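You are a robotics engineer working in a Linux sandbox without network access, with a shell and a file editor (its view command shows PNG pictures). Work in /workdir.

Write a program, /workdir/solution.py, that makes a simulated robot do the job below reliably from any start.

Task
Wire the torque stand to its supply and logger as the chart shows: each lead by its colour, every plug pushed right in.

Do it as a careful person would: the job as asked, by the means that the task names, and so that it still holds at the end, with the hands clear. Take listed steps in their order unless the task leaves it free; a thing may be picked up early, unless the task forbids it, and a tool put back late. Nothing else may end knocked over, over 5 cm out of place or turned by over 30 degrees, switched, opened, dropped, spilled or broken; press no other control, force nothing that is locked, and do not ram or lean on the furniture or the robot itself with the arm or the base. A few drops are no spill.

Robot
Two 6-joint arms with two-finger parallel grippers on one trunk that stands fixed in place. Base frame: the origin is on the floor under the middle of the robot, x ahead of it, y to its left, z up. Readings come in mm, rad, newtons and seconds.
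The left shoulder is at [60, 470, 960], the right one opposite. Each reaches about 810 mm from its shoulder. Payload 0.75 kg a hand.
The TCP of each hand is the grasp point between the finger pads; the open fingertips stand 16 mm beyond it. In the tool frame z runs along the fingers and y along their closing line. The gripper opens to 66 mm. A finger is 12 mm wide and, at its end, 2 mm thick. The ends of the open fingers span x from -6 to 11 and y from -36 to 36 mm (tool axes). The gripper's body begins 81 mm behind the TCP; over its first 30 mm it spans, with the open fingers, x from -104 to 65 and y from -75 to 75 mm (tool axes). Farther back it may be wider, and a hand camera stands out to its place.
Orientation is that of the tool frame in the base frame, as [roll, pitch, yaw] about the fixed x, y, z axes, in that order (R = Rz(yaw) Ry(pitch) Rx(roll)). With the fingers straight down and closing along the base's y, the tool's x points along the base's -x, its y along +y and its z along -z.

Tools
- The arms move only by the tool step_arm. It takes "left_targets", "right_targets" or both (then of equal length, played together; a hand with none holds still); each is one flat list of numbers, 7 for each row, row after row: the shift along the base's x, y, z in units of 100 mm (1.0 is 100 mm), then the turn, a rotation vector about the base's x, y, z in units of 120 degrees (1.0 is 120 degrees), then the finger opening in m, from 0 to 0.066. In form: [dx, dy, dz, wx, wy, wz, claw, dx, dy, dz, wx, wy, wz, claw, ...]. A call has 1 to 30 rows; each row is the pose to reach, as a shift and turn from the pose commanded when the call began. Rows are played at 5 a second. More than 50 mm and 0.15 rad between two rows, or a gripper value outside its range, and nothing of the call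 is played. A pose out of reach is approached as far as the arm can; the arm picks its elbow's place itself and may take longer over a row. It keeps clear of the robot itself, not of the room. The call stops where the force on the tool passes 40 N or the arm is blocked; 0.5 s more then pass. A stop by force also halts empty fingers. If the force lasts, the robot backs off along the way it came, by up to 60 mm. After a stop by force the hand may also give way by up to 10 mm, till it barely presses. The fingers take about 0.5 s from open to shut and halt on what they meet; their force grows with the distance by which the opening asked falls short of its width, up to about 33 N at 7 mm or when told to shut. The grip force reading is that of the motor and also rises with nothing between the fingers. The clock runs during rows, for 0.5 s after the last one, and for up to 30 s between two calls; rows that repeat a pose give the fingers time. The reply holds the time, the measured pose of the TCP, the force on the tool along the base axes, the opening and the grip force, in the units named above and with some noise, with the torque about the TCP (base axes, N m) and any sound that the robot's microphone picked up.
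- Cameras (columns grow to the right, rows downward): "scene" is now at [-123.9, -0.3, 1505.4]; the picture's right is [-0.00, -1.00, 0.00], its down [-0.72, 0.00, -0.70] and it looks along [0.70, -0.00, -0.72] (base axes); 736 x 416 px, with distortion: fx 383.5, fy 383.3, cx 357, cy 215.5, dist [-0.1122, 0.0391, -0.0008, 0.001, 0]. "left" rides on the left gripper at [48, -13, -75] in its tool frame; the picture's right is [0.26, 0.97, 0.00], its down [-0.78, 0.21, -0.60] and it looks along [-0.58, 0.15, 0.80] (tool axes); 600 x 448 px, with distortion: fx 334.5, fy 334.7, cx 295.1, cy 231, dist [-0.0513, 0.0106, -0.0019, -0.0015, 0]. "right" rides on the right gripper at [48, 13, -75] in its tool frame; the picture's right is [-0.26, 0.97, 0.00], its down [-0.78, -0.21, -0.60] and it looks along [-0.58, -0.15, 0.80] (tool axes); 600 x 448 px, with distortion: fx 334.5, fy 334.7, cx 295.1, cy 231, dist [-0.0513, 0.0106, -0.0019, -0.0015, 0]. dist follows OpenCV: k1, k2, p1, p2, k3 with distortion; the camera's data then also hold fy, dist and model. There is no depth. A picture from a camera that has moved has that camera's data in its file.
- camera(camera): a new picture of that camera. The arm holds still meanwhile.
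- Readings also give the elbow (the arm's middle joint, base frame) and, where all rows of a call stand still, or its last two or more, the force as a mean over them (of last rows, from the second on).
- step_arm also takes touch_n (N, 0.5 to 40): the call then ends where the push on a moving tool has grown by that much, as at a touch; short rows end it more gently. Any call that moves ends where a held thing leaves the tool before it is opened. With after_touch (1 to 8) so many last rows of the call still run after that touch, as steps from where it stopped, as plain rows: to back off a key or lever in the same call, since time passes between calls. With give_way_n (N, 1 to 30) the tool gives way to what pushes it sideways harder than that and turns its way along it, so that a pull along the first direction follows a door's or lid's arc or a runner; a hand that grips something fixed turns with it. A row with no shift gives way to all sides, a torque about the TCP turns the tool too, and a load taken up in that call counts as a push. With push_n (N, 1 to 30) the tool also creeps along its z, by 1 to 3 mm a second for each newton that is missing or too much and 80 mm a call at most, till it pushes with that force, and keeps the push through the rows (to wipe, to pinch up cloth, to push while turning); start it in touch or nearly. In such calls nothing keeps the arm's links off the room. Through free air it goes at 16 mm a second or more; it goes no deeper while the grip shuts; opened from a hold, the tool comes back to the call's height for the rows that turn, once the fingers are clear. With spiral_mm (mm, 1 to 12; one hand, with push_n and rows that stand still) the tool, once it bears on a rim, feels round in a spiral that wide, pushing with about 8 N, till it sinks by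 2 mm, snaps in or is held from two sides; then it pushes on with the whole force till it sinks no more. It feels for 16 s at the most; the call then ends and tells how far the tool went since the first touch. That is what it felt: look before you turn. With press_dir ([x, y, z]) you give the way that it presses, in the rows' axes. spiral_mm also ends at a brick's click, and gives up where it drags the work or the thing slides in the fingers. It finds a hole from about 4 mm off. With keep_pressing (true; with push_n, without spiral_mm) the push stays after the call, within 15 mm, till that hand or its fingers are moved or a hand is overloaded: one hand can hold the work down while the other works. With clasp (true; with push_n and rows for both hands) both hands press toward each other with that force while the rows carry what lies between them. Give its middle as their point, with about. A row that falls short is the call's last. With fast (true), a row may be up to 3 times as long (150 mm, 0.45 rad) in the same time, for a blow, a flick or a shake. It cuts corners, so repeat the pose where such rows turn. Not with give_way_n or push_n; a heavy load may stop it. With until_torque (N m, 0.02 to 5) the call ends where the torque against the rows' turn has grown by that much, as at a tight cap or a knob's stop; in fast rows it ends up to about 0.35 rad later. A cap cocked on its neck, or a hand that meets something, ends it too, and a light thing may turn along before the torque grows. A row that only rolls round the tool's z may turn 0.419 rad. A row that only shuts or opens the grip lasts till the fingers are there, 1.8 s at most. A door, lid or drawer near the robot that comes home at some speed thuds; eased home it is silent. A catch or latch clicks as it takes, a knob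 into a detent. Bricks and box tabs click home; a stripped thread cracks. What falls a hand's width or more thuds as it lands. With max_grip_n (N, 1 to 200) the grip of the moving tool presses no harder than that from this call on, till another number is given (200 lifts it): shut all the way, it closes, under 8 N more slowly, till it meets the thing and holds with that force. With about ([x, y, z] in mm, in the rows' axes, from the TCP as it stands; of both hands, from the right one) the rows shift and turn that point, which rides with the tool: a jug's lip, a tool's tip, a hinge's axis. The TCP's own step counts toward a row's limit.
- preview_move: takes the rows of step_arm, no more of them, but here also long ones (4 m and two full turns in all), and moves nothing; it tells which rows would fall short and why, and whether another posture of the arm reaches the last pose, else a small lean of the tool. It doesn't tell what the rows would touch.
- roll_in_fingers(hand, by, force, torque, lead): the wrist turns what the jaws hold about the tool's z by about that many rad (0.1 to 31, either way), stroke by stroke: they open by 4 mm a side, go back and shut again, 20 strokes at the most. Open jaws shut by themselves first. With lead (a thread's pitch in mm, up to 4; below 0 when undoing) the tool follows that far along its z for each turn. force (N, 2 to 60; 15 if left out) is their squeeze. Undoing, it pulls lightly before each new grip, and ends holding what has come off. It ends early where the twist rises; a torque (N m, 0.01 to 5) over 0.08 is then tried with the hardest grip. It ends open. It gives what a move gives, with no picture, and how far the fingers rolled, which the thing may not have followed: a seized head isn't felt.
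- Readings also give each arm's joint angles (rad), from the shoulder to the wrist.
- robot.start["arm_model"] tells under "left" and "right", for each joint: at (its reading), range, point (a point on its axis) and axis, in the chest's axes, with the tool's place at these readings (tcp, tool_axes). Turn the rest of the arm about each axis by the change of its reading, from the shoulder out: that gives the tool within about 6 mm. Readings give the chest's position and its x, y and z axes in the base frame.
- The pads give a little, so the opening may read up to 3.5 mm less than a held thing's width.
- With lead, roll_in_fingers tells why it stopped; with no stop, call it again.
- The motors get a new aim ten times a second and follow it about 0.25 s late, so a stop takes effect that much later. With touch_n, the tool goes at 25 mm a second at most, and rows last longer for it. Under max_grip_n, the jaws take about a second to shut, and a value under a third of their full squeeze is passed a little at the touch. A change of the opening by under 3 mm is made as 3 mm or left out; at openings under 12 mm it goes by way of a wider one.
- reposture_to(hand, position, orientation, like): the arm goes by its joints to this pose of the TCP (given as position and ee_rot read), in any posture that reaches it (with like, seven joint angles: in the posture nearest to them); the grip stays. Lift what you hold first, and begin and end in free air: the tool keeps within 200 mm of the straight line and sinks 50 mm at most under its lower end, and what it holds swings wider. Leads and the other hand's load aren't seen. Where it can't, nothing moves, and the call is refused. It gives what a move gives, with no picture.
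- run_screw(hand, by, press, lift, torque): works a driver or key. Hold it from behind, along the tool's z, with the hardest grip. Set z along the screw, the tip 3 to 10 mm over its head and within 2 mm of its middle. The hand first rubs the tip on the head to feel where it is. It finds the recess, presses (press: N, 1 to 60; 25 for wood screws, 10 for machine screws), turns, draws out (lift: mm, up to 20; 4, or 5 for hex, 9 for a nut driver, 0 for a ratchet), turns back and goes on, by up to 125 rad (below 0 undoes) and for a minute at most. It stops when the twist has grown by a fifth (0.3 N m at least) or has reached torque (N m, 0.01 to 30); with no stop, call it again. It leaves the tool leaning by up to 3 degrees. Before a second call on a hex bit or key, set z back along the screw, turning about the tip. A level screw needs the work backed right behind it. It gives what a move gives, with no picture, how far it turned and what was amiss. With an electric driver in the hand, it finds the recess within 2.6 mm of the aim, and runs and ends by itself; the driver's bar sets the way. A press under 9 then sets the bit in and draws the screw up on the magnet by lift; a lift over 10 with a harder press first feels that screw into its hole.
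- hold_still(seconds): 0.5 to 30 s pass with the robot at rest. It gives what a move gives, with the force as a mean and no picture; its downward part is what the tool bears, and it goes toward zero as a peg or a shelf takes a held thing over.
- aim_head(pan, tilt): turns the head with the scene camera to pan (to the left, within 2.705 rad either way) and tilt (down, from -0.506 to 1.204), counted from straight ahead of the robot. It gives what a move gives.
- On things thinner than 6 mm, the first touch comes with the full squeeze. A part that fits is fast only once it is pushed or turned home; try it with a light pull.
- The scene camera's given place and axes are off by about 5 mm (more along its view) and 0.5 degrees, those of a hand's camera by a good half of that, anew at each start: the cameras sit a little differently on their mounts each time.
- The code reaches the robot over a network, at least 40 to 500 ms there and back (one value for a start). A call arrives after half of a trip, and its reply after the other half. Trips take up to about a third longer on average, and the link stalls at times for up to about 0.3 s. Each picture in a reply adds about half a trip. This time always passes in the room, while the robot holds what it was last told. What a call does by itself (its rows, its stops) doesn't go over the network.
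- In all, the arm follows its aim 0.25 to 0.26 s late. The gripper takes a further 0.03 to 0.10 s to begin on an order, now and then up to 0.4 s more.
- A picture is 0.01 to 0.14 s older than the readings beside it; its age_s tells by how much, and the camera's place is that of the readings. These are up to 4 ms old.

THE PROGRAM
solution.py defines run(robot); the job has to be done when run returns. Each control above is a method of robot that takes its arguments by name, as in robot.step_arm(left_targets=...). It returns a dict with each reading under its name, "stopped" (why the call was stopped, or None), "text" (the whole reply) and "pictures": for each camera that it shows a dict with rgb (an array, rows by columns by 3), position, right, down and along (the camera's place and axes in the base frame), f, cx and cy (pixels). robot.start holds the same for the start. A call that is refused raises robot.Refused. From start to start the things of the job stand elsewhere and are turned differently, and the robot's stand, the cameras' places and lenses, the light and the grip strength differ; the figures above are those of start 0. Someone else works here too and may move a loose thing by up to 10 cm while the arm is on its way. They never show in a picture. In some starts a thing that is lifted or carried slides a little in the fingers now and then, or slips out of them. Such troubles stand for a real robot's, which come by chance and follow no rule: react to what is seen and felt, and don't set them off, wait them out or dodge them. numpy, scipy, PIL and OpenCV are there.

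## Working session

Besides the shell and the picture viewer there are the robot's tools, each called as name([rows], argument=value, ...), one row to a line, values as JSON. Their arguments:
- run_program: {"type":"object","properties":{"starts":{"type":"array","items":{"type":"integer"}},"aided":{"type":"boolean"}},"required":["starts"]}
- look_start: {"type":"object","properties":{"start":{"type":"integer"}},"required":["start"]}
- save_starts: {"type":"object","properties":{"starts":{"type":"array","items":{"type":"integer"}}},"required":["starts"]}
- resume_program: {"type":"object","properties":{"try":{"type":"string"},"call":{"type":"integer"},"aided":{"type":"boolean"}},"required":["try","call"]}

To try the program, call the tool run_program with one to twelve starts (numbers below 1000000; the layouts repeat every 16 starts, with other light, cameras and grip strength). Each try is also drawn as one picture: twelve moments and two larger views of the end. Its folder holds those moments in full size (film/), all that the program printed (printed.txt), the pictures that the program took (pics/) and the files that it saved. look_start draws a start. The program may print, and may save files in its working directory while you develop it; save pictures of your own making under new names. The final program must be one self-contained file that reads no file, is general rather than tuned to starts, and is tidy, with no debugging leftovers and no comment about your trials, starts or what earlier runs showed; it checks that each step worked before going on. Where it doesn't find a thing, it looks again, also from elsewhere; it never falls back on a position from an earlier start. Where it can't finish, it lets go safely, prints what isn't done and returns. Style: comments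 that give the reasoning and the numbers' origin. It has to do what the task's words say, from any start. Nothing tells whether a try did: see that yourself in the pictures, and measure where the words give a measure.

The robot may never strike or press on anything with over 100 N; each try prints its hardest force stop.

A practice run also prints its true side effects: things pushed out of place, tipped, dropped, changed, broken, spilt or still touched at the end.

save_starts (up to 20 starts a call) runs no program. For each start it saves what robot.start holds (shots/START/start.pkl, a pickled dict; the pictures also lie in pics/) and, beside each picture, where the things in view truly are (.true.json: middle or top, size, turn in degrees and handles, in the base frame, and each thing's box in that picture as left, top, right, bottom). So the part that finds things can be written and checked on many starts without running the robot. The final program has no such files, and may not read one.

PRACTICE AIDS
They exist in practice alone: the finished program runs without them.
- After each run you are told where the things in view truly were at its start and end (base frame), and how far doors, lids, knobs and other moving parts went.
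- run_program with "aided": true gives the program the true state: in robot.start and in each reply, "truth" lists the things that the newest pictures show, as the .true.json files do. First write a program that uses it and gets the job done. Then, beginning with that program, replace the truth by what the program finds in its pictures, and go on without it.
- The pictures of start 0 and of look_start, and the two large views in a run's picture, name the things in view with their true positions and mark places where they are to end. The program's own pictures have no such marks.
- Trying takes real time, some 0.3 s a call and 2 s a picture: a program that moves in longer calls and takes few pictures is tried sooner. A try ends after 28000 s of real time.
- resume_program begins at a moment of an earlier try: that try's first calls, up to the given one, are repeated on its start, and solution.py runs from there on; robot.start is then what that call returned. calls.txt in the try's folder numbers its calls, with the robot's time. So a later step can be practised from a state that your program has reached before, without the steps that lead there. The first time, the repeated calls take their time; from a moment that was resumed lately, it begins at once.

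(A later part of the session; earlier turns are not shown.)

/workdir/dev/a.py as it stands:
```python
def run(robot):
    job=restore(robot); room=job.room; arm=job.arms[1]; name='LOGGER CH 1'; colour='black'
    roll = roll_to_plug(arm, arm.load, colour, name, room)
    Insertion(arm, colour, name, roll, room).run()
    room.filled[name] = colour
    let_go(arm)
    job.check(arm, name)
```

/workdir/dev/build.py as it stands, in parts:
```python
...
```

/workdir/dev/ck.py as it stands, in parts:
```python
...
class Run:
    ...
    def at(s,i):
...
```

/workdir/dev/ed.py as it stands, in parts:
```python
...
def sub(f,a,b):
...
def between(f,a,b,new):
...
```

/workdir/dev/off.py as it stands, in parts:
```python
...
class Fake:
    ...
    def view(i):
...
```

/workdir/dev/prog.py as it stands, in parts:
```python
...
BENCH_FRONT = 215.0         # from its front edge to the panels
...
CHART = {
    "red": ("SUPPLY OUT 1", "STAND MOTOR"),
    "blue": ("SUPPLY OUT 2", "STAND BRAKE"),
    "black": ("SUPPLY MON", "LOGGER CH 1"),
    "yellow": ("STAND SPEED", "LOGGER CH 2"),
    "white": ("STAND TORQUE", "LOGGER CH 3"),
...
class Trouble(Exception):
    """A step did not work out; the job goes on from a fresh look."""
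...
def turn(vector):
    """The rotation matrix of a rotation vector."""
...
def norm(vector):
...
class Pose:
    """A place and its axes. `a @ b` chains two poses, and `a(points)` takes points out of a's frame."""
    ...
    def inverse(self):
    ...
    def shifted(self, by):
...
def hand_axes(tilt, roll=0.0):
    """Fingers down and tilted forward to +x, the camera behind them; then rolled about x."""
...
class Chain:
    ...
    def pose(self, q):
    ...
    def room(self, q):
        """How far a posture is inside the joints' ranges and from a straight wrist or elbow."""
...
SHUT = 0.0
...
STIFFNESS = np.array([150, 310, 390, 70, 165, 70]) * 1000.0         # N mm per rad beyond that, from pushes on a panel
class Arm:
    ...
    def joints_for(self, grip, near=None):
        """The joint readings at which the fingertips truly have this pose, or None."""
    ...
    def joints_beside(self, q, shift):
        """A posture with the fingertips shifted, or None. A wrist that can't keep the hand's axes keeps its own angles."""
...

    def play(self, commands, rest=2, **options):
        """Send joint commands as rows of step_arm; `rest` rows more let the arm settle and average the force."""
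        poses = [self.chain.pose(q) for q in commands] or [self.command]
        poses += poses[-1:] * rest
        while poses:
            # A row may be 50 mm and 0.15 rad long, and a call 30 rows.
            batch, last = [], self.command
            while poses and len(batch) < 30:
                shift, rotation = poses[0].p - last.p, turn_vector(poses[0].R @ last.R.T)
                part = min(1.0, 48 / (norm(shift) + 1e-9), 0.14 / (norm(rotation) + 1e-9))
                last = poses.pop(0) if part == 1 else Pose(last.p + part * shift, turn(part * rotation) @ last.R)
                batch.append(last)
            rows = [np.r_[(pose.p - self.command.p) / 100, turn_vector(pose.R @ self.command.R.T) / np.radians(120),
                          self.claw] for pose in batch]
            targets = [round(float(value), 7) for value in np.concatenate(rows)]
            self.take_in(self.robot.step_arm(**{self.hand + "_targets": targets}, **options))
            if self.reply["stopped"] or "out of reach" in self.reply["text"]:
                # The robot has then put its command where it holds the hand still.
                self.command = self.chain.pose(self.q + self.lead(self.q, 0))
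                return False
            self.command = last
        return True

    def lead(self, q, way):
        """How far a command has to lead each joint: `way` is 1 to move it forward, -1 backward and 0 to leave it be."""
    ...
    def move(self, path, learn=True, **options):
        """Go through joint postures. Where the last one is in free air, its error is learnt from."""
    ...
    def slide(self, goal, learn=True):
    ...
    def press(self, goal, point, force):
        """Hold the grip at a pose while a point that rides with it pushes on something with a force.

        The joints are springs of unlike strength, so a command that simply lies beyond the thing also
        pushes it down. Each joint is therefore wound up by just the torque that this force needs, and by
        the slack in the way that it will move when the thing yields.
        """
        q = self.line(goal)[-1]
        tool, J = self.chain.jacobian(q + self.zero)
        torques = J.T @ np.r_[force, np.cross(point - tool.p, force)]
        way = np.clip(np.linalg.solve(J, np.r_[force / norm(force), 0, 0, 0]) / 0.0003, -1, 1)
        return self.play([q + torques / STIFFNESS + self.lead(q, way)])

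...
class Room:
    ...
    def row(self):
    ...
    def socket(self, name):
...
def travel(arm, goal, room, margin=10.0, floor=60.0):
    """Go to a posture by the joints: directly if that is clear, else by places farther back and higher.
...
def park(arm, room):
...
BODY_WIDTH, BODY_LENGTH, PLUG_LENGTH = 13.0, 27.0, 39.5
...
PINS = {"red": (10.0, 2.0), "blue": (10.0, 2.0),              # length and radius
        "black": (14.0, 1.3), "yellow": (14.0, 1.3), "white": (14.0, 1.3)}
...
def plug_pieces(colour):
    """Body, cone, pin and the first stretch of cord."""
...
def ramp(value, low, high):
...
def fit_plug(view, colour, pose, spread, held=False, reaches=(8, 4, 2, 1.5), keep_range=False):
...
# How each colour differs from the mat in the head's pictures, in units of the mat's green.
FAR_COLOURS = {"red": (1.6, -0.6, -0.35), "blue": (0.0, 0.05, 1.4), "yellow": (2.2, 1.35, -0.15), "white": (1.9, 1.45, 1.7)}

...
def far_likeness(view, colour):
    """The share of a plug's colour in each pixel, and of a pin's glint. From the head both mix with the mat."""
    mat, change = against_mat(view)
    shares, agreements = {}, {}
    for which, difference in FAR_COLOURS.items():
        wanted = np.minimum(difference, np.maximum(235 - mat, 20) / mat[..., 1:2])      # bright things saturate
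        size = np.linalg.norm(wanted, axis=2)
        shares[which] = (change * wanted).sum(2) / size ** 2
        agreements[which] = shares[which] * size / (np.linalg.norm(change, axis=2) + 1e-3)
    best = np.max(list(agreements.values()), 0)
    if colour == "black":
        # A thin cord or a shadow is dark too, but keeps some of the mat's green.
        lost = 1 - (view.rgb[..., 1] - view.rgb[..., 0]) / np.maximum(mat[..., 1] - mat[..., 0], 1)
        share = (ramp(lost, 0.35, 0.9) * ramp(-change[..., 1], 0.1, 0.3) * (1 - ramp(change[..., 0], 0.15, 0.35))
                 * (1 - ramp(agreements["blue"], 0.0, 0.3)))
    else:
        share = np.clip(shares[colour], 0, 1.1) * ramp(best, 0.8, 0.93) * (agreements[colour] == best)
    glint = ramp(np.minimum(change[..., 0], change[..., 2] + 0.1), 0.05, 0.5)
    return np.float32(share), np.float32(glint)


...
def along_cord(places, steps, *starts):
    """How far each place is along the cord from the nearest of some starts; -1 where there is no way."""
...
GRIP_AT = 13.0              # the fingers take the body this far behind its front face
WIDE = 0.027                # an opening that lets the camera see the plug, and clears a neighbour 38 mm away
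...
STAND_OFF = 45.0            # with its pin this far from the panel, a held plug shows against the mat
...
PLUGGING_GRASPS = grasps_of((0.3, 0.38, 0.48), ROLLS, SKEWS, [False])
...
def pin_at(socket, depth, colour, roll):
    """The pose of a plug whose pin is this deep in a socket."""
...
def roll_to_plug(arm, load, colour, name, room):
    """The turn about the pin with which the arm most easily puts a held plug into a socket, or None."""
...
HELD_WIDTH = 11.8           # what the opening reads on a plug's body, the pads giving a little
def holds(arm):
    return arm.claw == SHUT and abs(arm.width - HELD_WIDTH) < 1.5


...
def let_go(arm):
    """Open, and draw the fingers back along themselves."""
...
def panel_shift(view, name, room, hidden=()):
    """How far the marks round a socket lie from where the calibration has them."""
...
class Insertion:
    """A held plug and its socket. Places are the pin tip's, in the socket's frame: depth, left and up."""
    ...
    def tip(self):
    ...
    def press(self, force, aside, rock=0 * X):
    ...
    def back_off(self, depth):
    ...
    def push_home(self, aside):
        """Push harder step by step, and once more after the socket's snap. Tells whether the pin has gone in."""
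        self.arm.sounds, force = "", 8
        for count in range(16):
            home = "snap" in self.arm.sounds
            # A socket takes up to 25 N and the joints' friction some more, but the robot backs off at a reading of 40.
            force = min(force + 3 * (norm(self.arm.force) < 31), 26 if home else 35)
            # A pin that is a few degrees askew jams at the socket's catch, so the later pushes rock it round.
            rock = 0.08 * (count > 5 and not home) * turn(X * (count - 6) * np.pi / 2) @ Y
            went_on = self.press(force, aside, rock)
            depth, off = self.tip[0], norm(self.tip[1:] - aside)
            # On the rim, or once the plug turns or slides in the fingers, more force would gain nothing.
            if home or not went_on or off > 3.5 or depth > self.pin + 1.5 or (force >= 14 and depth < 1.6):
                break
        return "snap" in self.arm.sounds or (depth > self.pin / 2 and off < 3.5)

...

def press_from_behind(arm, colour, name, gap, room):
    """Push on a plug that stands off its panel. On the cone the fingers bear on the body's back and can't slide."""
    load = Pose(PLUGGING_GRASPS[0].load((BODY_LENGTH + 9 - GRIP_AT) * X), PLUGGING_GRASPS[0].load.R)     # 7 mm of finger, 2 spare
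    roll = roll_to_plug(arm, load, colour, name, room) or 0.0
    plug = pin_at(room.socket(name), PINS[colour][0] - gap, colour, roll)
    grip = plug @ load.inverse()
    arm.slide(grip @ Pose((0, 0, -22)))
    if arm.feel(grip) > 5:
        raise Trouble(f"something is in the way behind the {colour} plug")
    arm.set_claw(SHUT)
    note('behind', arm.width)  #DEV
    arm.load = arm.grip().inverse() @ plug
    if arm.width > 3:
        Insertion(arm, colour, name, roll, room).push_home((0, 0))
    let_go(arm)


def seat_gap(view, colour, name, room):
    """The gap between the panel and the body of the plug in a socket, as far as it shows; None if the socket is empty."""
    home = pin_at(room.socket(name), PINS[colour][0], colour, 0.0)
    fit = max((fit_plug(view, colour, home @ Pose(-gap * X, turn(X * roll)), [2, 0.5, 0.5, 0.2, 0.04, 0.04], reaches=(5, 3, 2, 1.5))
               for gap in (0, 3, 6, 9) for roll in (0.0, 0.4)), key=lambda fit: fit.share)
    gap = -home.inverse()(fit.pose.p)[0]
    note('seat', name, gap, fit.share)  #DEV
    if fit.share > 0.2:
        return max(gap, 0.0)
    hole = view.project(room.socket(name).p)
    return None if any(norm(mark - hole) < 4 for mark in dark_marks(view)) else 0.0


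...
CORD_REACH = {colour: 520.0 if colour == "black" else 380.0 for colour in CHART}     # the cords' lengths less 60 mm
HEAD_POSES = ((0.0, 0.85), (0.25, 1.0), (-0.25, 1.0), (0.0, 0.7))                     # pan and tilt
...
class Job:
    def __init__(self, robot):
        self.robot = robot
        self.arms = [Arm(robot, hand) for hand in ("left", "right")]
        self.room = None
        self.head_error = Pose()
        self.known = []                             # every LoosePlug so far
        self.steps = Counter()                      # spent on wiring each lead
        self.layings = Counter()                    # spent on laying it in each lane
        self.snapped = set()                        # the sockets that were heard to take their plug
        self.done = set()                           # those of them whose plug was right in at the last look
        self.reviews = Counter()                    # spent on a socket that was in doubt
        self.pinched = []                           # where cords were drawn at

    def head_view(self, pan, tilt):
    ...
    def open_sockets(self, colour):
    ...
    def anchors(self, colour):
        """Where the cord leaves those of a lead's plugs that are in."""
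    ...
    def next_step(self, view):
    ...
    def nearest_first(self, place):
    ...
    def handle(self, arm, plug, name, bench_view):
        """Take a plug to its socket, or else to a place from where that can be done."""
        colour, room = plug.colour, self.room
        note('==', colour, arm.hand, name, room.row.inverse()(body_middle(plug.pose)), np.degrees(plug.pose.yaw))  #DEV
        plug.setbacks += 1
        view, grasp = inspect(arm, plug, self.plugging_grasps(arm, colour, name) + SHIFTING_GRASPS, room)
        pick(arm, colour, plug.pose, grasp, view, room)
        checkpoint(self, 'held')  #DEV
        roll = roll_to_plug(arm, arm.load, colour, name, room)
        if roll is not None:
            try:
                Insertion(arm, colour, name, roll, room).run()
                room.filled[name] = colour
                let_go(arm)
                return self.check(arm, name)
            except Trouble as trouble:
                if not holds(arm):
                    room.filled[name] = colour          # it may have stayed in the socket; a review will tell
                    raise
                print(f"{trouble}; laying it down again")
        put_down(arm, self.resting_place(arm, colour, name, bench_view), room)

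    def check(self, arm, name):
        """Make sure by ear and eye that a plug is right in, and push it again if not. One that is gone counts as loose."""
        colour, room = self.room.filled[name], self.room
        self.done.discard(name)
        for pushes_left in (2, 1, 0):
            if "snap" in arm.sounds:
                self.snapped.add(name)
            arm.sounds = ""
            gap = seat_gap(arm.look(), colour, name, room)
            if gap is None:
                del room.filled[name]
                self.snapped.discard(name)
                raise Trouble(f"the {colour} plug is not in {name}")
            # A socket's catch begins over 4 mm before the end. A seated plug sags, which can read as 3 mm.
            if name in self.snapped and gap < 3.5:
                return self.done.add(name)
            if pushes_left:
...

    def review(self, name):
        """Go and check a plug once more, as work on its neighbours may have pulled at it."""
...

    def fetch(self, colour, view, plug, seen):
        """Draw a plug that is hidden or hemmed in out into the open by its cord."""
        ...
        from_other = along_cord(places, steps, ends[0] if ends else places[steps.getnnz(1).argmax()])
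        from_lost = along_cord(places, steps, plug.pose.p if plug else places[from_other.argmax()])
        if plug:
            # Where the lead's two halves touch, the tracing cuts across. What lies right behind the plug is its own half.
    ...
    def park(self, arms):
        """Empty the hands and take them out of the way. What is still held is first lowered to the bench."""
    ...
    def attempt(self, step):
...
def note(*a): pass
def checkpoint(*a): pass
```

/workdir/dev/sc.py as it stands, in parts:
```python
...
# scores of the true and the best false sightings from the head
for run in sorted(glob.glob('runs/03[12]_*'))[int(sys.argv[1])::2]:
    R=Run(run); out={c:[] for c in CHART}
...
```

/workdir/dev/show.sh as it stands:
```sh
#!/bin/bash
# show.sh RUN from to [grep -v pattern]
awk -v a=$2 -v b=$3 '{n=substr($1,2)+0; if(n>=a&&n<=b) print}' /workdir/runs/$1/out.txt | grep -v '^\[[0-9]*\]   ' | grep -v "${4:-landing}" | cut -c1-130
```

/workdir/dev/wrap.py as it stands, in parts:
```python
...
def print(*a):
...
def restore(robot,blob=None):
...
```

View /workdir/tmp/a.png

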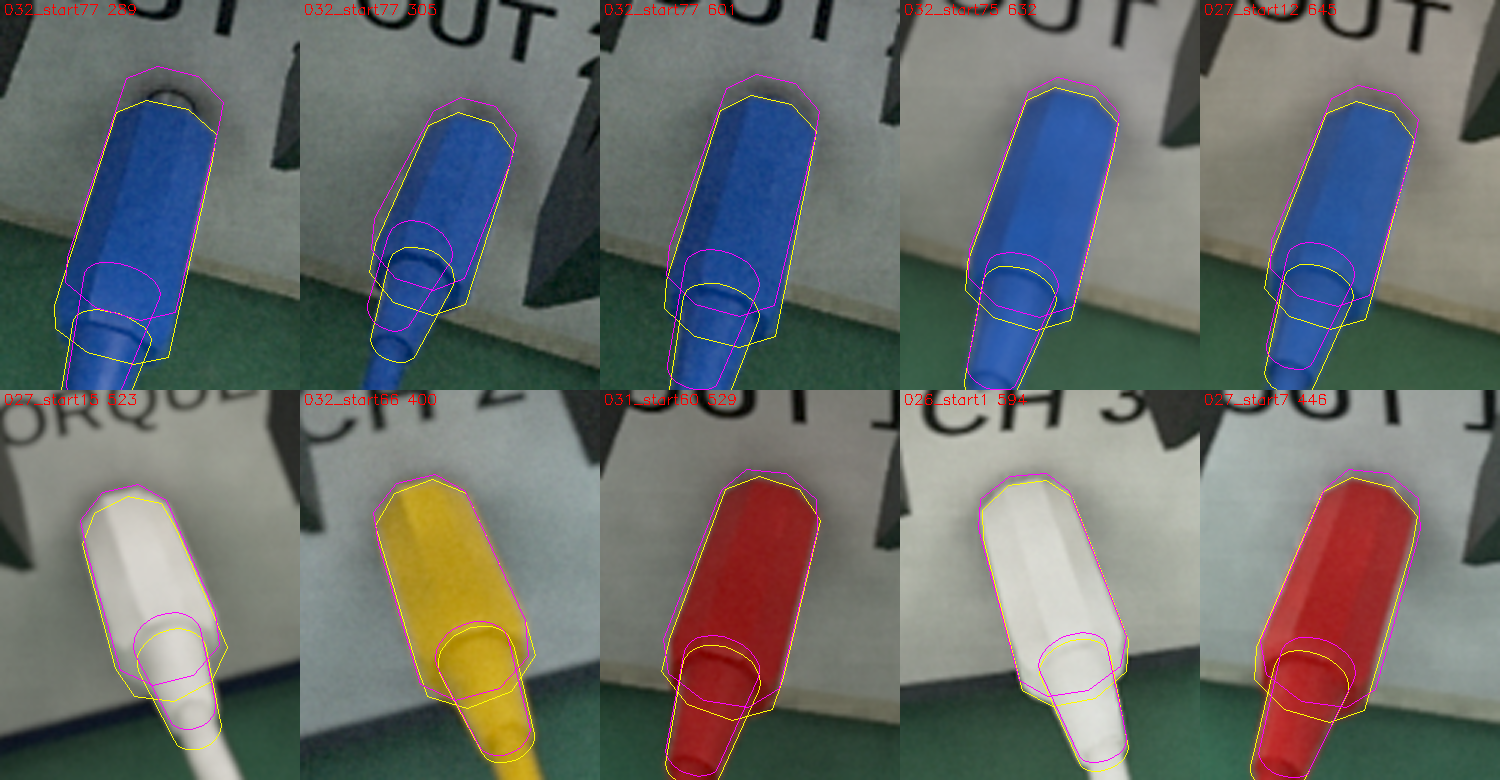

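```bash
cd /workdir; dev/show.sh 027_start12 345 366 "step" | tail -14; dev/show.sh 027_start12 645 656 step; cat > dev/gaps.py <<'E'
from ck import *
import glob,sys,prog
prog.note=lambda *a:None
for run in sorted(glob.glob('runs/03[12]_*')+['runs/027_start12','runs/026_start1','runs/027_start7'])[int(sys.argv[1])::2]:
    R=Run(run)
    for l in open(run+'/out.txt'):
        w=l.split()
        if len(w)>3 and w[1]=='seat':
            i=int(w[0][1:-1]); name=' '.join(w[2:-2]); job,v=R.at(i); colour=[c for c in CHART if name in CHART[c]][0]; room=job.room
            home=pin_at(room.socket(name),PINS[colour][0],colour,0.); o=[]
            sh=panel_shift(v,name,room,[home(p) for p in plug_pieces(colour)[:2]])
            for home in (home,home.shifted(sh)):
                fit = max((fit_plug(v, colour, home @ Pose(-gap * X, turn(X * roll)), [2, 0.5, 0.5, 0.2, 0.04, 0.04], reaches=(5, 3, 2, 1.5))
                   for gap in (0, 3, 6, 9) for roll in (0.0, 0.4)), key=lambda fit: fit.share)
                d=home.inverse()@fit.pose; o+=[*d.p,fit.share]
            print(run[5:],i,colour,name.replace(' ','_'),*np.round(o,2),*sh.round(2),*home.inverse()(v.pose.p).round(),flush=True)
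E
for k in 0 1; do PYTHONPATH=$PYTHONPATH:dev python3 dev/gaps.py $k > /tmp/o$k & done; wait; cat /tmp/o0 /tmp/o1 | sort > tmp/gaps.txt; wc -l tmp/gaps.txt; head -5 tmp/gaps.txt
```

```text
[350] press 7 [ 0.66 -0.35  0.96] [-9.45 -0.34  1.45] 11.80
[351] press 11 [ 0.86 -0.45  1.12] [-13.38   0.27   2.09] 11.80
[352] press 14 [ 1.67 -0.94  1.64] [-17.91   1.04   4.33] 11.80
[353] press 17 [ 4.78 -1.5   3.33] [-14.63  -1.29   0.59] 11.80
[354] press 20 [ 5.79 -1.57  2.99] [-21.45   0.28   1.05] 11.80
[355] press 23 [ 6.02 -1.82  2.77] [-28.82   1.21   4.31] 11.80
[356] press 26 [ 6.01 -1.92  2.77] [-29.74   0.2    3.81] 11.80
[357] press 29 [ 6.11 -1.92  2.67] [-30.92  -2.06   2.09] 11.80
[358] press 32 [ 6.19 -2.06  2.56] [-34.36  -1.14   1.35] 11.80
[359] press 35 [ 7.4  -2.2   2.75] [-33.31  -2.05   0.73] 11.80
[360] press 35 [ 7.92 -2.2   2.66] [-39.1   -0.56   0.94] 11.80
[361] STOPPED stopped in row 3 (left hand): the force on the tool passed its limit at 40 N (the readings are from after the stop);
[361] press 35 [ 7.56 -1.01  2.85] [-39.68   0.34   1.18] 11.80
[365] seat SUPPLY OUT 2 3.06 0.97
[645] seat SUPPLY OUT 2 3.58 0.99
[648] behind 6.20
[649] press 11 [ 6.72 -0.35 -0.14] [-13.11   1.11   0.51] 6.20
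[650] TEXT heard: snap
[650] press 14 [ 8.48 -0.26  0.4 ] [-13.13  -0.52   0.58] 6.20
[651] press 17 [ 8.78 -0.46  0.4 ] [-19.4    0.57   1.54] 6.20
[655] seat SUPPLY OUT 2 1.05 0.90
333 tmp/gaps.txt
026_start1 175 black LOGGER_CH_1 -0.72 -0.26 -0.15 0.84 -1.42 0.08 0.18 0.84 -0.0 -0.31 -0.05 -113.0 13.0 87.0
026_start1 218 black SUPPLY_MON -0.42 0.44 0.13 0.81 -0.57 0.02 0.06 0.81 0.0 0.42 0.2 -98.0 -10.0 93.0
026_start1 259 blue STAND_BRAKE -0.41 0.63 -0.08 0.97 -0.11 0.14 -0.18 0.97 0.0 0.49 -0.09 -99.0 6.0 93.0
026_start1 301 blue SUPPLY_OUT_2 -0.44 0.36 -0.17 0.95 -0.43 0.08 -0.22 0.95 0.0 0.3 0.05 -108.0 -13.0 83.0
026_start1 344 yellow STAND_SPEED -0.2 -0.3 -0.07 0.98 -0.91 -0.05 -0.09 0.96 -0.0 -0.19 0.55 -107.0 11.0 96.0
```

```bash
cd /workdir; cat > /tmp/t.py <<'E'
import numpy as np
L=[l.split() for l in open('tmp/gaps.txt')]; A=np.array([[float(x) for x in l[4:]] for l in L]); C=np.array([l[2] for l in L])
ok=(A[:,0]>-2.9)
for c in sorted(set(C)):
    m=ok&(C==c)&(A[:,3]>.2); n=ok&(C==c)&(A[:,7]>.2)
    print(c,m.sum(),(ok&(C==c)).sum(),'raw',np.percentile(-A[m,0],[0,5,50,95,100]).round(1),(-A[m,0]).std().round(2),'marks',np.percentile(-A[n,4],[0,5,50,95,100]).round(1),A[n,4].std().round(2))
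    # along-ray slide to z=0
    for k,mm in ((0,m),(4,n)):
        g=-(A[mm,k]-A[mm,k+2]*(A[mm,11]+14)/A[mm,13]); print('     at z=0',np.percentile(g,[0,5,50,95,100]).round(1),g.std().round(2))
for l,a in zip(L,A):
    if a[0]<-1.7 or a[4]<-1.6: print(*l)
E
python3 /tmp/t.py
```

```text
black 66 66 raw [0.1 0.2 0.8 1.4 1.7] 0.39 marks [0.2 0.4 0.7 1.4 1.8] 0.3
     at z=0 [0.1 0.2 0.7 1.4 1.5] 0.37
     at z=0 [0.3 0.5 0.7 1.2 1.4] 0.22
blue 62 62 raw [0.1 0.3 0.9 1.5 1.6] 0.36 marks [-0.   0.3  0.7  1.3  1.8] 0.35
     at z=0 [0.1 0.3 0.9 1.7 2. ] 0.42
     at z=0 [0.1 0.5 0.8 1.2 1.7] 0.27
red 66 66 raw [-0.1  0.1  0.8  1.4  2.2] 0.44 marks [0.1 0.2 0.7 1.2 1.6] 0.34
     at z=0 [-0.1  0.3  0.9  1.7  2. ] 0.45
     at z=0 [0.4 0.5 0.8 1.3 1.6] 0.25
white 64 65 raw [-0.4 -0.1  0.6  1.8  2.5] 0.64 marks [-0.   0.1  0.7  1.7  2. ] 0.44
     at z=0 [-0.6 -0.2  0.6  1.9  2.2] 0.61
     at z=0 [-0.   0.2  0.6  1.5  1.8] 0.39
yellow 66 66 raw [-0.3  0.   0.6  1.3  2.3] 0.44 marks [0.2 0.3 0.6 1.4 1.8] 0.33
     at z=0 [-0.4  0.1  0.8  1.5  1.8] 0.45
     at z=0 [0.4 0.5 0.8 1.3 1.7] 0.23
026_start1 594 white LOGGER_CH_3 -2.12 -0.04 0.26 0.32 -1.29 0.04 0.14 0.31 -0.0 -0.23 -0.5 -106.0 34.0 98.0
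027_start12 365 blue SUPPLY_OUT_2 -3.06 0.06 -0.33 0.97 -2.58 0.06 -0.21 0.98 0.0 0.14 -0.74 -100.0 -26.0 107.0
027_start12 645 blue SUPPLY_OUT_2 -3.58 0.03 -0.1 0.99 -2.59 -0.01 -0.27 1.0 0.0 0.16 -0.62 -107.0 -17.0 104.0
027_start7 446 red SUPPLY_OUT_1 -1.86 0.25 -0.18 0.94 -1.05 0.11 -0.1 0.94 0.0 0.67 -0.82 -102.0 -32.0 90.0
027_start7 625 white STAND_TORQUE -5.59 -0.01 0.03 0.73 -5.3 -0.19 0.02 0.74 0.0 0.37 -0.42 -60.0 -5.0 142.0
027_start7 641 white STAND_TORQUE -4.37 0.03 0.19 0.4 -3.87 -0.07 -0.12 0.41 0.0 0.05 0.67 -101.0 -12.0 100.0
031_start55 227 black LOGGER_CH_1 -4.27 -0.21 -0.1 0.76 -5.11 -0.22 0.08 0.75 0.0 0.06 0.46 -101.0 9.0 92.0
031_start55 242 black LOGGER_CH_1 -1.23 0.02 0.27 0.82 -1.83 0.03 0.39 0.82 0.0 0.01 0.21 -122.0 7.0 98.0
031_start58 516 white STAND_TORQUE -1.07 -0.03 0.1 0.34 -1.76 0.17 0.17 0.35 0.0 -0.35 0.11 -95.0 -3.0 93.0
031_start60 529 red SUPPLY_OUT_1 -2.21 -0.31 0.19 0.94 -0.96 0.1 -0.11 0.94 -0.0 -0.14 -0.56 -103.0 -26.0 88.0
031_start60 570 white STAND_TORQUE -1.85 0.22 -0.03 0.37 -1.81 0.04 0.09 0.37 0.01 0.67 -0.7 -95.0 -6.0 93.0
032_start64 548 white STAND_TORQUE -0.44 -0.11 0.02 0.33 -2.01 0.05 0.19 0.34 0.0 -0.63 0.92 -93.0 -25.0 88.0
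032_start64 605 white STAND_TORQUE -1.78 -0.07 0.22 0.32 -1.24 -0.07 0.1 0.32 -0.0 0.12 -0.09 -101.0 26.0 97.0
032_start66 400 yellow LOGGER_CH_2 -2.3 -0.15 0.4 0.91 -0.69 -0.35 -0.11 0.92 -0.0 -0.19 -0.09 -113.0 15.0 83.0
032_start66 579 white STAND_TORQUE -2.46 -0.18 0.24 0.29 -0.24 -0.02 -0.05 0.3 -0.0 -0.33 -1.0 -109.0 -7.0 97.0
032_start70 602 white LOGGER_CH_3 -2.02 -0.23 -0.01 0.55 -0.73 -0.18 -0.2 0.52 0.0 -0.13 -0.93 -103.0 13.0 92.0
032_start70 626 white LOGGER_CH_3 -1.8 0.04 0.04 0.59 -1.26 -0.07 0.15 0.61 -0.0 0.08 -0.68 -101.0 15.0 99.0
032_start75 307 blue STAND_BRAKE -1.56 0.23 0.23 0.99 -1.76 0.19 0.1 0.98 0.0 -0.02 0.48 -87.0 -10.0 110.0
032_start75 638 blue STAND_BRAKE -0.81 0.53 0.06 0.98 -1.72 0.18 0.23 0.98 -0.0 0.25 0.58 -100.0 -13.0 103.0
032_start75 644 yellow STAND_SPEED -0.87 -0.37 -0.09 0.95 -1.8 -0.19 0.11 0.95 0.0 -0.03 0.48 -99.0 15.0 97.0
032_start77 289 blue SUPPLY_OUT_2 -5.05 -0.09 -0.55 0.98 -4.79 -0.18 -0.61 0.97 -0.0 0.17 -0.27 -85.0 -7.0 104.0
032_start77 305 blue SUPPLY_OUT_2 -3.48 -0.25 -0.44 0.95 -3.45 -0.16 -0.39 0.94 0.0 -0.08 -0.09 -124.0 -20.0 89.0
032_start77 449 red STAND_MOTOR -0.52 0.21 -0.25 0.97 -1.63 0.02 0.09 0.99 -0.0 0.14 0.53 -100.0 14.0 93.0
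032_start77 601 blue SUPPLY_OUT_2 -3.38 -0.23 -0.55 1.0 -3.15 -0.22 -0.46 1.0 -0.0 0.01 -0.35 -100.0 -9.0 100.0
032_start79 603 white STAND_TORQUE -1.36 0.17 0.11 0.3 -1.68 0.15 0.23 0.32 0.0 -0.01 -0.32 -102.0 -4.0 92.0
```

```bash
cd /workdir; cat > dev/forces.py <<'E'
import glob,re,sys
for run in sorted(sum((glob.glob('runs/%s_*'%a) for a in sys.argv[1:]),[])):
    o=[];snap=False;n=0;last=None
    for l in open(run+'/out.txt'):
        w=l.replace('[',' ').replace(']',' ').split()
        if len(w)<2: continue
        if w[1]=='==' : col=w[2][:3]
        if 'snap' in l: snap=True
        if w[1]=='behind': col+='B'
        if w[1]=='press':
            if snap: o.append('%s %s/%d%s'%(col,w[2],-float(last[6]),'r' if len(w)>10 else '')); snap=False
            last=w
    print(run[5:],' | '.join(o))
E
python3 dev/forces.py 028 031 032; dev/show.sh 032_start77 230 244 step | grep -E "press|snap|seat"
```

```text
028_start11 bla 23/19 | blaBBB 35/32 | blu 23/22 | blu 26/19 | yelB 20/18 | yel 29/19 | red 20/15 | red 26/16 | whi 26/22 | whi 29/25
028_start15 bla 23/21 | bla 20/15 | blu 17/16 | blu 17/13 | yel 20/17 | yel 23/18 | red 23/21 | red 23/19 | whi 20/13 | whi 20/14
028_start2 bla 32/34 | bla 20/14 | blu 20/16 | blu 29/21 | yel 35/31 | yel 32/29 | red 17/15 | red 23/16 | whiB 23/22 | whi 23/18
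028_start5 bla 23/20 | blaBBBB 29/27 | blu 20/15 | blu 23/18 | yel 20/16 | yel 20/15 | red 26/22 | red 20/13 | whi 23/24 | whi 23/19
031_start49 bla 20/13 | bla 23/19 | blu 20/13 | blu 26/21 | yel 20/13 | yel 20/11 | red 26/22 | red 23/16 | whi 23/23 | whi 26/21
031_start51 bla 26/21 | bla 26/20 | blu 29/15r | blu 26/22 | yel 20/18 | yel 32/27r | red 32/25r | red 29/22r | whi 26/21 | whi 23/18
031_start52 bla 20/14 | bla 32/30r | blu 26/23 | blu 26/19 | yel 20/15 | yel 23/16 | red 29/27r | red 23/15 | whi 17/16 | whi 20/18
031_start55 bla 26/25 | blaB 32/29r | blu 17/15 | blu 23/16 | yel 23/20 | yel 26/22 | red 26/19 | red 20/13 | whi 20/18 | whi 20/13
031_start57 bla 23/20 | bla 20/15 | blu 26/21 | blu 26/23 | yel 20/17 | yel 26/20 | red 20/14 | red 26/17 | whi 23/22 | whi 20/21
031_start58 bla 26/20 | bla 20/16 | blu 23/19 | blu 20/20 | yel 23/21 | yel 23/23 | red 17/15 | red 23/17 | whi 26/23 | whi 29/22r
031_start60 bla 26/23 | bla 26/22 | blu 26/17 | blu 23/17 | yel 20/18 | yel 23/13 | red 17/15 | red 23/20 | whi 20/23 | whi 23/20
032_start64 bla 20/14 | bla 26/25 | blu 14/15 | blu 29/17r | yel 23/16 | yel 20/16 | red 20/19 | red 29/19r | whi 29/16r | whi 26/23
032_start66 bla 26/20 | bla 20/14 | blu 20/16 | blu 26/19 | yel 23/27 | yel 20/16 | red 26/25 | red 29/21r | whi 23/18 | whi 23/15
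032_start69 bla 23/22 | bla 32/28r | blu 29/20r | blu 20/17 | yel 32/29r | yel 26/20 | red 23/18 | red 17/16 | whi 26/24 | whi 26/18
032_start70 bla 29/21r | bla 29/32r | blu 23/15 | blu 20/16 | yel 23/22 | yel 32/26r | red 23/20 | red 20/17 | whi 26/23 | whi 26/20
032_start75 bla 20/13 | bla 20/14 | blu 20/17 | blu 20/13 | yel 32/28r | yel 17/11 | red 17/14 | red 29/21r | whi 32/28r | whi 23/22
032_start77 bla 23/24 | bla 29/24r | blu 20/15 | blu 29/22r | yel 23/19 | yel 29/25r | red 23/25 | red 29/29r | whi 20/16 | whi 29/22r
032_start79 bla 20/13 | bla 26/18 | blu 17/14 | yel 20/13 | yel 32/29r | red 29/25r | red 23/21 | whi 20/17 | whi 23/15
[230] press 7 [ 0.6  -6.24 -0.36] [-11.47   4.13   0.18] 11.90
[237] press 7 [ 1.7   0.6  -0.19] [-11.47   4.25   0.32] 11.90
[238] press 7 [ 1.7   0.6  -0.19] [-13.31   4.55   0.46] 11.90
[239] press 11 [ 2.24  0.28 -0.45] [-13.23   2.53  -0.01] 11.90
[240] press 14 [ 4.07  0.42 -0.36] [-13.16  -0.33  -2.59] 11.90
[241] press 17 [ 6.41  0.14 -0.54] [-15.81  -0.99  -2.74] 11.90
[242] TEXT heard: snap
[242] press 20 [ 9.36  0.56 -0.21] [-19.    -1.29  -3.6 ] 11.90
[243] press 23 [ 9.63  0.47 -0.37] [-26.23   4.11  -0.06] 11.90
```

```bash
cd /workdir; cat > /tmp/e.py <<'E'
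from ed import *
sub('70_plugs','"blue": (0.0, 0.05, 1.4)','"blue": (-0.12, -0.18, 1.05)')
sub('70_plugs','''FAR_COLOURS = {"red": (1.6, -0.6, -0.35), "blue": (-0.12, -0.18, 1.05), "yellow"''','''FAR_COLOURS = {"red": (1.6, -0.6, -0.35), "blue": (-0.12, -0.18, 1.05),
               "yellow"''')
sub('70_plugs','''    shares, agreements = {}, {}
''','''    shares, agreements, contrast = {}, {}, np.linalg.norm(change, axis=2) + 1e-3
''')
sub('70_plugs','size / (np.linalg.norm(change, axis=2) + 1e-3)','size / contrast')
sub('70_plugs','ramp(agreements["blue"], 0.0, 0.3)','ramp(change[..., 2] / contrast, 0.0, 0.3)')

sub('30_arm','def play(self, commands, rest=2, **options):','def play(self, commands, rest=2, pace=0.14, **options):')
sub('30_arm','''        """Send joint commands as rows of step_arm; `rest` rows more let the arm settle and average the force."""''',
'''        """Send joint commands as rows that turn by `pace` at most. In `rest` rows more the arm settles."""''')
sub('30_arm','0.14 / (norm(rotation) + 1e-9))','pace / (norm(rotation) + 1e-9))')
sub('30_arm','''        return self.play([q + torques / STIFFNESS + self.lead(q, way)])''',
'''        # The torque for a quick turn would be read as force on the tool.
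        return self.play([q + torques / STIFFNESS + self.lead(q, way)], pace=0.015)''')

between('85_hand','''        self.arm.sounds, force = "", 8
''','''            # On the rim,''','''        self.arm.sounds, force, jams = "", 8, 0
        for _ in range(18):
            home, before = "snap" in self.arm.sounds, self.tip[0]
            # A socket takes up to 25 N and the joints' friction some more, but the robot backs off at a reading of 40.
            force = min(force + 3 * (norm(self.arm.force) < 27 + min(jams, 4)), 26 if home else 35)
            # A pin that is a few degrees askew jams at the socket's catch, so it is then rocked round.
            went_on = self.press(force, aside, 0.08 * (jams > 0 and not home) * turn(X * (jams - 1) * np.pi / 2) @ Y)
            depth, off = self.tip[0], norm(self.tip[1:] - aside)
            jams += force >= 23 and depth < before + 0.8
''')
between('85_hand','''    fit = max((fit_plug(view, colour, home @ Pose(-gap''','''    note('seat',''','''    home = home.shifted(panel_shift(view, name, room, [home(piece) for piece in plug_pieces(colour)[:2]]))
    guesses = [home @ Pose(-gap * X, turn(X * roll)) for gap in (0, 3, 6, 9) for roll in (0.0, 0.4)]
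    fit = max((fit_plug(view, colour, guess, [2, 0.5, 0.5, 0.2, 0.04, 0.04], reaches=(5, 3, 2, 1.5)) for guess in guesses),
              key=lambda fit: fit.share)
    # The plug is level with its socket, which tells how far along the camera's ray it is.
    face, eye = home.inverse()([fit.pose.p, view.pose.p])
    gap = face[2] * eye[0] / eye[2] - face[0]
''')
sub('85_hand','''def press_from_behind(arm, colour, name, gap, room):
    """Push on a plug that stands off its panel. On the cone the fingers bear on the body's back and can't slide."""
    load = Pose(PLUGGING_GRASPS[0].load((BODY_LENGTH + 9 - GRIP_AT) * X), PLUGGING_GRASPS[0].load.R)     # 7 mm of finger, 2 spare
    roll = roll_to_plug(arm, load, colour, name, room) or 0.0
''','''def take_in_socket(arm, colour, name, gap, behind, room):
    """Shut the fingers on a plug in a socket, some way behind its face."""
    load = PLUGGING_GRASPS[0].load @ Pose((behind - GRIP_AT) * X)
    roll = roll_to_plug(arm, load, colour, name, room) or 0.0
''')
sub('85_hand','''        raise Trouble(f"something is in the way behind the {colour} plug")''','''        raise Trouble(f"something is in the way beside the plug in {name}")''')
sub('85_hand','''    if arm.width > 3:
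        Insertion(arm, colour, name, roll, room).push_home((0, 0))
    let_go(arm)
''','''    return Insertion(arm, colour, name, roll, room)


def press_from_behind(arm, colour, name, gap, room):
    """Push on a plug that stands off its panel. On the cone the fingers bear on the body's back and can't slide."""
    insertion = take_in_socket(arm, colour, name, gap, BODY_LENGTH + 9, room)           # 7 mm of finger and 2 to spare
    if arm.width > 3:
        insertion.push_home((0, 0))
    let_go(arm)


def pull_out(arm, colour, name, room):
    insertion = take_in_socket(arm, colour, name, 0.0, GRIP_AT, room)
    for force in (12, 17, 22, 27, 31, 31):
        if holds(arm) and insertion.tip[0] > 2:
            insertion.press(-force, insertion.tip[1:])
    if not holds(arm) or insertion.tip[0] > 2:
        raise Trouble(f"the {colour} plug doesn't come out of {name}")
    insertion.back_off(-STAND_OFF)


def hoist(arm, height, room):
    """Raise the held plug over the front lane, where the arm reaches highest."""
    travel(arm, arm.joints_for(room.row @ Pose((-130, 400 * arm.side, 250), hand_axes(0.38))), room, 3)
    path = [arm.q]
    while arm.grip(path[-1]).p[2] < room.bench + height and (q := arm.joints_beside(path[-1], 15 * Z)) is not None:
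        path.append(q)
    arm.move(path, rest=15)         # the lead stops swinging
''')

between('90_job','''        checkpoint(self, 'held')''','''        roll = roll_to_plug(arm, arm.load''','''        checkpoint(self, 'held')  #DEV
        self.deliver(arm, colour, name, bench_view)

    def deliver(self, arm, colour, name, bench_view):
        """Take the held plug to its socket, or else to a place from where that can be done."""
        room = self.room
''')
sub('90_job','''        """Take a plug to its socket, or else to a place from where that can be done."""
''','')
sub('90_job','''            if gap is None:
                del room.filled[name]
                self.snapped.discard(name)
''','''            if gap is None:
                self.emptied(name)
''')
sub('90_job','''            # A socket's catch begins over 4 mm before the end. A seated plug sags, which can read as 3 mm.
            if name in self.snapped and gap < 3.5:''','''            # The gap of a seated plug reads 0.8 mm, give or take 0.3; one held up by the socket's catch, 3 mm or more.
            if name in self.snapped and gap < 2.0:''')
between('90_job','''    def review(self, name):''','''    def fetch(''','''    def emptied(self, name):
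        del self.room.filled[name]
        self.snapped.discard(name)
        self.done.discard(name)

    def arm_over(self, name):
        """Bring the nearest hand that can work a filled socket over its plug."""
        colour, load = self.room.filled[name], PLUGGING_GRASPS[0].load
        for arm in self.nearest_first(self.room.socket(name).p):
            roll = roll_to_plug(arm, load, colour, name, self.room)
            if roll is not None:
                self.park(other for other in self.arms if other is not arm)
                grip = pin_at(self.room.socket(name), PINS[colour][0], colour, roll) @ load.inverse()
                arm.claw = WIDE
                travel(arm, arm.joints_for(grip @ Pose((0, 0, -40))), self.room, 3)
                return arm
        raise Trouble(f"no hand gets at {name}")

    def review(self, name):
        """Go and check a plug once more, as work on its neighbours may have pulled at it."""
        self.check(self.arm_over(name), name)

    def haul_up(self, name, view):
        """Bring a lead's lost end onto the bench: pull out its other plug, lift the lead clear and plug that in again."""
        colour, arm = self.room.filled[name], self.arm_over(name)
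        note('== haul', colour, name)  #DEV
        self.done.discard(name)
        pull_out(arm, colour, name, self.room)
        self.emptied(name)
        hoist(arm, CORD_REACH[colour] + 160, self.room)
        self.deliver(arm, colour, name, view)

''')
sub('90_job','''        from_lost = along_cord(places, steps, plug.pose.p if plug else places[from_other.argmax()])
''','''        lost = plug.pose.p if plug else places[from_other.argmax()]
        self.fetches[colour] += 1
        # A plug that hangs over the bench's edge would pull a drawn cord right back.
        if self.anchors(colour) and (room.row.inverse()(lost)[0] < 20 - BENCH_FRONT or self.fetches[colour] % 4 == 0):
            return self.haul_up(next(name for name in CHART[colour] if name in room.filled), view)
        from_lost = along_cord(places, steps, lost)
''')
sub('90_job','''        self.snapped = set() ''','''        self.fetches = Counter()                    # spent on getting at its plugs
        self.snapped = set() ''')
E
cd dev; PYTHONPATH=$PYTHONPATH:. python3 /tmp/e.py; cd ..; cat dev/a.py; cat dev/ed.py; grep -n "" runs/032_start79/calls.txt | sed -n 243,250p | cut -c1-120; python3 -c "
import pickle;print(sorted(pickle.load(open('runs/032_start79/cks.pkl','rb'))));print(sorted(pickle.load(open('runs/032_start77/cks.pkl','rb'))))"
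```

```text
def run(robot):
    job=restore(robot); room=job.room; arm=job.arms[1]; name='LOGGER CH 1'; colour='black'
    roll = roll_to_plug(arm, arm.load, colour, name, room)
    Insertion(arm, colour, name, roll, room).run()
    room.filled[name] = colour
    let_go(arm)
    job.check(arm, name)
def _p(f): return '/workdir/'+(f if '.' in f else 'src/'+f+'.py')
def sub(f,a,b):
    f=_p(f); s=open(f).read(); assert a in s,(f,a); open(f,'w').write(s.replace(a,b))
def between(f,a,b,new):
    f=_p(f); s=open(f).read(); i=s.index(a); j=s.index(b,i) if b else len(s); open(f,'w').write(s[:i]+new+s[j:])
243:243 552.0 s camera
244:244 557.5 s step_arm
245:245 558.4 s reposture_to
246:246 559.7 s aim_head
247:247 559.9 s camera
248:248 567.5 s step_arm
249:249 571.1 s step_arm
250:250 571.3 s camera
[60, 77, 92, 107, 122, 134, 162, 174, 205, 217, 245, 263, 278, 293, 311, 326, 341, 359, 371, 400, 414, 444, 456, 488, 500, 508, 520, 549, 564, 576, 605, 619, 648, 666, 681, 696, 714, 729, 746, 763, 778, 793, 808, 826, 841, 856, 874, 889]
[62, 77, 92, 107, 122, 135, 163, 177, 208, 220, 249, 261, 307, 319, 350, 362, 393, 408, 420, 451, 463, 495, 511, 523, 552, 566, 597]
```

```bash
cd /workdir; cat > /tmp/e.py <<'E'
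from ed import *
between('85_hand','''    for force in (12, 17, 22, 27, 31, 31):''','''def hoist''','''    for force in (12, 17, 22, 27, 31) * holds(arm):
        insertion.press(-force, insertion.tip[1:])
        if insertion.tip[0] < 2:
            insertion.back_off(-STAND_OFF)
            if holds(arm):
                return
            break
    let_go(arm)
    raise Trouble(f"the {colour} plug doesn't come out of {name}")


''')
sub('85_hand','return arm.claw == SHUT and abs(arm.width - HELD_WIDTH) < 1.5','return bool(arm.claw == SHUT and abs(arm.width - HELD_WIDTH) < 1.5)')
E
cd dev; PYTHONPATH=$PYTHONPATH:. python3 /tmp/e.py; cd ..; cat > dev/a.py <<'E'
def run(robot):
    job=restore(robot); job.fetches=Counter()
    for _ in range(3):
        if not job.open_sockets('blue'): break
        checkpoint(job,'loop')
        view = job.head_view(*HEAD_POSES[0])
        job.attempt(job.next_step(view)); job.park(job.arms)
E
python3 dev/build.py a.py 032_start79:245
```

```text
(no output)
```

resume_program(try="032_start79", call=245)

```text
start 79: the program ran to its end; ended at 710 s after 87 calls; force stops 0; side effects: none; picture: runs/033_start79/film.png
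truly, at the start (base frame, mm): red lead middle [401.0, 342.0, 743.0]; red plug middle [327.0, 233.0, 746.0], turned -26.0 degrees; red plug middle [361.0, 216.0, 746.0], turned -26.0 degrees; blue lead middle [433.0, 274.0, 744.0]; blue plug middle [394.0, 144.0, 746.0], turned -12.0 degrees; blue plug middle [432.0, 137.0, 746.0], turned -12.0 degrees; black lead middle [315.0, -91.0, 742.0]; black plug middle [340.0, 51.0, 746.0], turned 5.0 degrees; black plug middle [378.0, 54.0, 746.0], turned 5.0 degrees; yellow lead middle [395.0, -193.0, 743.0]; yellow plug middle [380.0, -64.0, 746.0], turned -2.0 degrees; yellow plug middle [418.0, -66.0, 746.0], turned -2.0 degrees; white lead middle [289.0, -349.0, 743.0]; white plug middle [295.0, -215.0, 746.0], turned -11.0 degrees; white plug middle [332.0, -222.0, 746.0], turned -11.0 degrees
truly, at the end (base frame, mm): red lead middle [542.0, 545.0, 743.0]; red plug middle [417.0, 480.0, 746.0], turned -42.0 degrees; red plug middle [475.0, 435.0, 746.0], turned -53.0 degrees; blue lead middle [391.0, 153.0, 772.0]; blue plug middle [460.0, 260.0, 782.0], turned -90.0 degrees; blue plug middle [459.0, 27.0, 781.0], turned 89.0 degrees; black lead middle [352.0, 11.0, 755.0]; black plug middle [462.0, 200.0, 782.0], turned -90.0 degrees; black plug middle [462.0, -200.0, 782.0], turned -90.0 degrees; yellow lead middle [357.0, -493.0, 743.0]; yellow plug middle [328.0, -361.0, 746.0], turned -2.0 degrees; yellow plug middle [393.0, -369.0, 746.0], turned -1.0 degrees; white lead middle [558.0, -546.0, 743.0]; white plug middle [449.0, -464.0, 746.0], turned 39.0 degrees; white plug middle [505.0, -418.0, 746.0], turned 37.0 degrees
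```

```bash
cd /workdir; grep -v " step " runs/033_start79/out.txt | cut -c1-150
```

```text
[248] == haul blue STAND BRAKE
[251] behind 12.20
[252] press -12 [ 8.44 -0.19 -0.5 ] [12.53 -1.42 -1.77] 11.90
[253] TEXT heard: pop
[253] press -17 [-20.77 -19.53  -3.7 ] [ 5.63 -4.24 -1.24] 11.90
[261] slid? 0.75 0.89
[261] load [0.53 0.34 0.56] [ -1.54 -10.23   1.11] 0.89 SLID 11.90
[263] load [0.04 0.04 0.1 ] [ 0.02 -0.18  0.06] 0.90  11.90
[263] marks [-0.07 -0.13] [-0.06 -0.16] [-0.06 -0.12]
[268] press 7 [ 1.36 -6.6  -0.4 ] [-9.04  0.67  2.11] 11.90
[268] RANGE 1.16
[275] press 7 [1.06 0.13 0.06] [-7.66  0.35 -0.55] 11.90
[276] press 7 [ 1.67  0.43 -0.74] [-11.39   4.91   0.57] 11.90
[277] press 7 [ 1.67  0.43 -0.74] [-11.4    4.81   0.32] 11.90
[278] press 11 [ 3.38  0.3  -1.61] [-9.31 -1.24 -2.95] 11.90
[279] press 14 [ 4.71  0.62 -1.35] [-13.73  -0.27  -1.5 ] 11.90
[280] press 17 [ 5.83  0.49 -1.46] [-20.86   4.09   0.25] 11.90
[281] press 20 [ 6.35  0.5  -1.22] [-21.64   0.86   0.43] 11.90
[282] TEXT heard: snap
[282] press 23 [ 8.78  0.53 -0.98] [-21.66  -0.55  -1.53] 11.90
[283] press 26 [ 8.91  0.43 -0.94] [-28.03   5.03   0.22] 11.90
[287] marks [-0.09 -0.32] [-0.07 -0.33] [-0.13 -0.37]
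[287] seat STAND BRAKE 1.91 0.97
[291]   blue [-61. 276.] 66 SUPPLY OUT 2 0.74 left 0
[291] == blue left SUPPLY OUT 2 [-61.  276.    6.5] 66.00
[293] hover [-1.56 -0.04  0.  ] -1.92 (0.38, -0.15, 0.0, False)
[293] landing [0. 0. 0. 0. 0. 0. 0. 0. 0. 0. 0.]
[295] near [ 0.17 -0.52  0.73] 0.99 z 7.52 offset 0
[298] down [ 0.19 -0.92 -0.11] [ 0.85 -0.64  1.98]
[299] shut 11.90
[301] load [ 0.26 -0.14  0.21] [ 0.55  0.19 -0.11] 0.85  11.90
[303] load [-0.04  0.17 -0.12] [0.37 0.23 0.4 ] 0.93  11.90
[305] load [-0.03 -0.04 -0.09] [ 0.55  0.16 -0.13] 0.91  11.90
[305] marks [0.1  0.28] [0.15 0.27] [0.19 0.33]
[310] press 7 [ 0.59 -6.4  -0.77] [-11.36   1.23   2.12] 11.90
[310] RANGE 0.39
[317] press 7 [1.53 0.47 0.53] [-8.6   2.18  1.17] 11.90
[318] press 7 [ 2.71 -0.01  0.12] [-10.16   2.63   1.41] 11.90
[319] press 7 [ 2.89 -0.07 -0.01] [-11.05   2.67   1.37] 11.90
[320] press 11 [ 3.79  0.03 -0.1 ] [-13.32  -0.05   1.29] 11.90
[321] press 14 [ 4.05  0.01 -0.06] [-16.39   2.8    0.98] 11.90
[322] press 17 [ 4.36  0.09 -0.13] [-18.87   2.05   0.41] 11.90
[323] press 20 [ 5.28  0.05 -0.1 ] [-20.86   0.7    1.29] 11.90
[324] press 23 [7.37 0.12 0.11] [-20.45   0.22  -0.98] 11.90
[325] TEXT heard: snap
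[325] press 26 [9.63 0.09 0.12] [-24.78   0.16  -0.06] 11.90
[326] press 26 [ 9.76 -0.11  0.02] [-30.74   2.6    2.11] 11.90
[330] marks [-0.2   0.18] [-0.12  0.13] [0.04 0.03]
[330] seat SUPPLY OUT 2 0.55 0.96
[332] real 260.85 cpu 6.71
```

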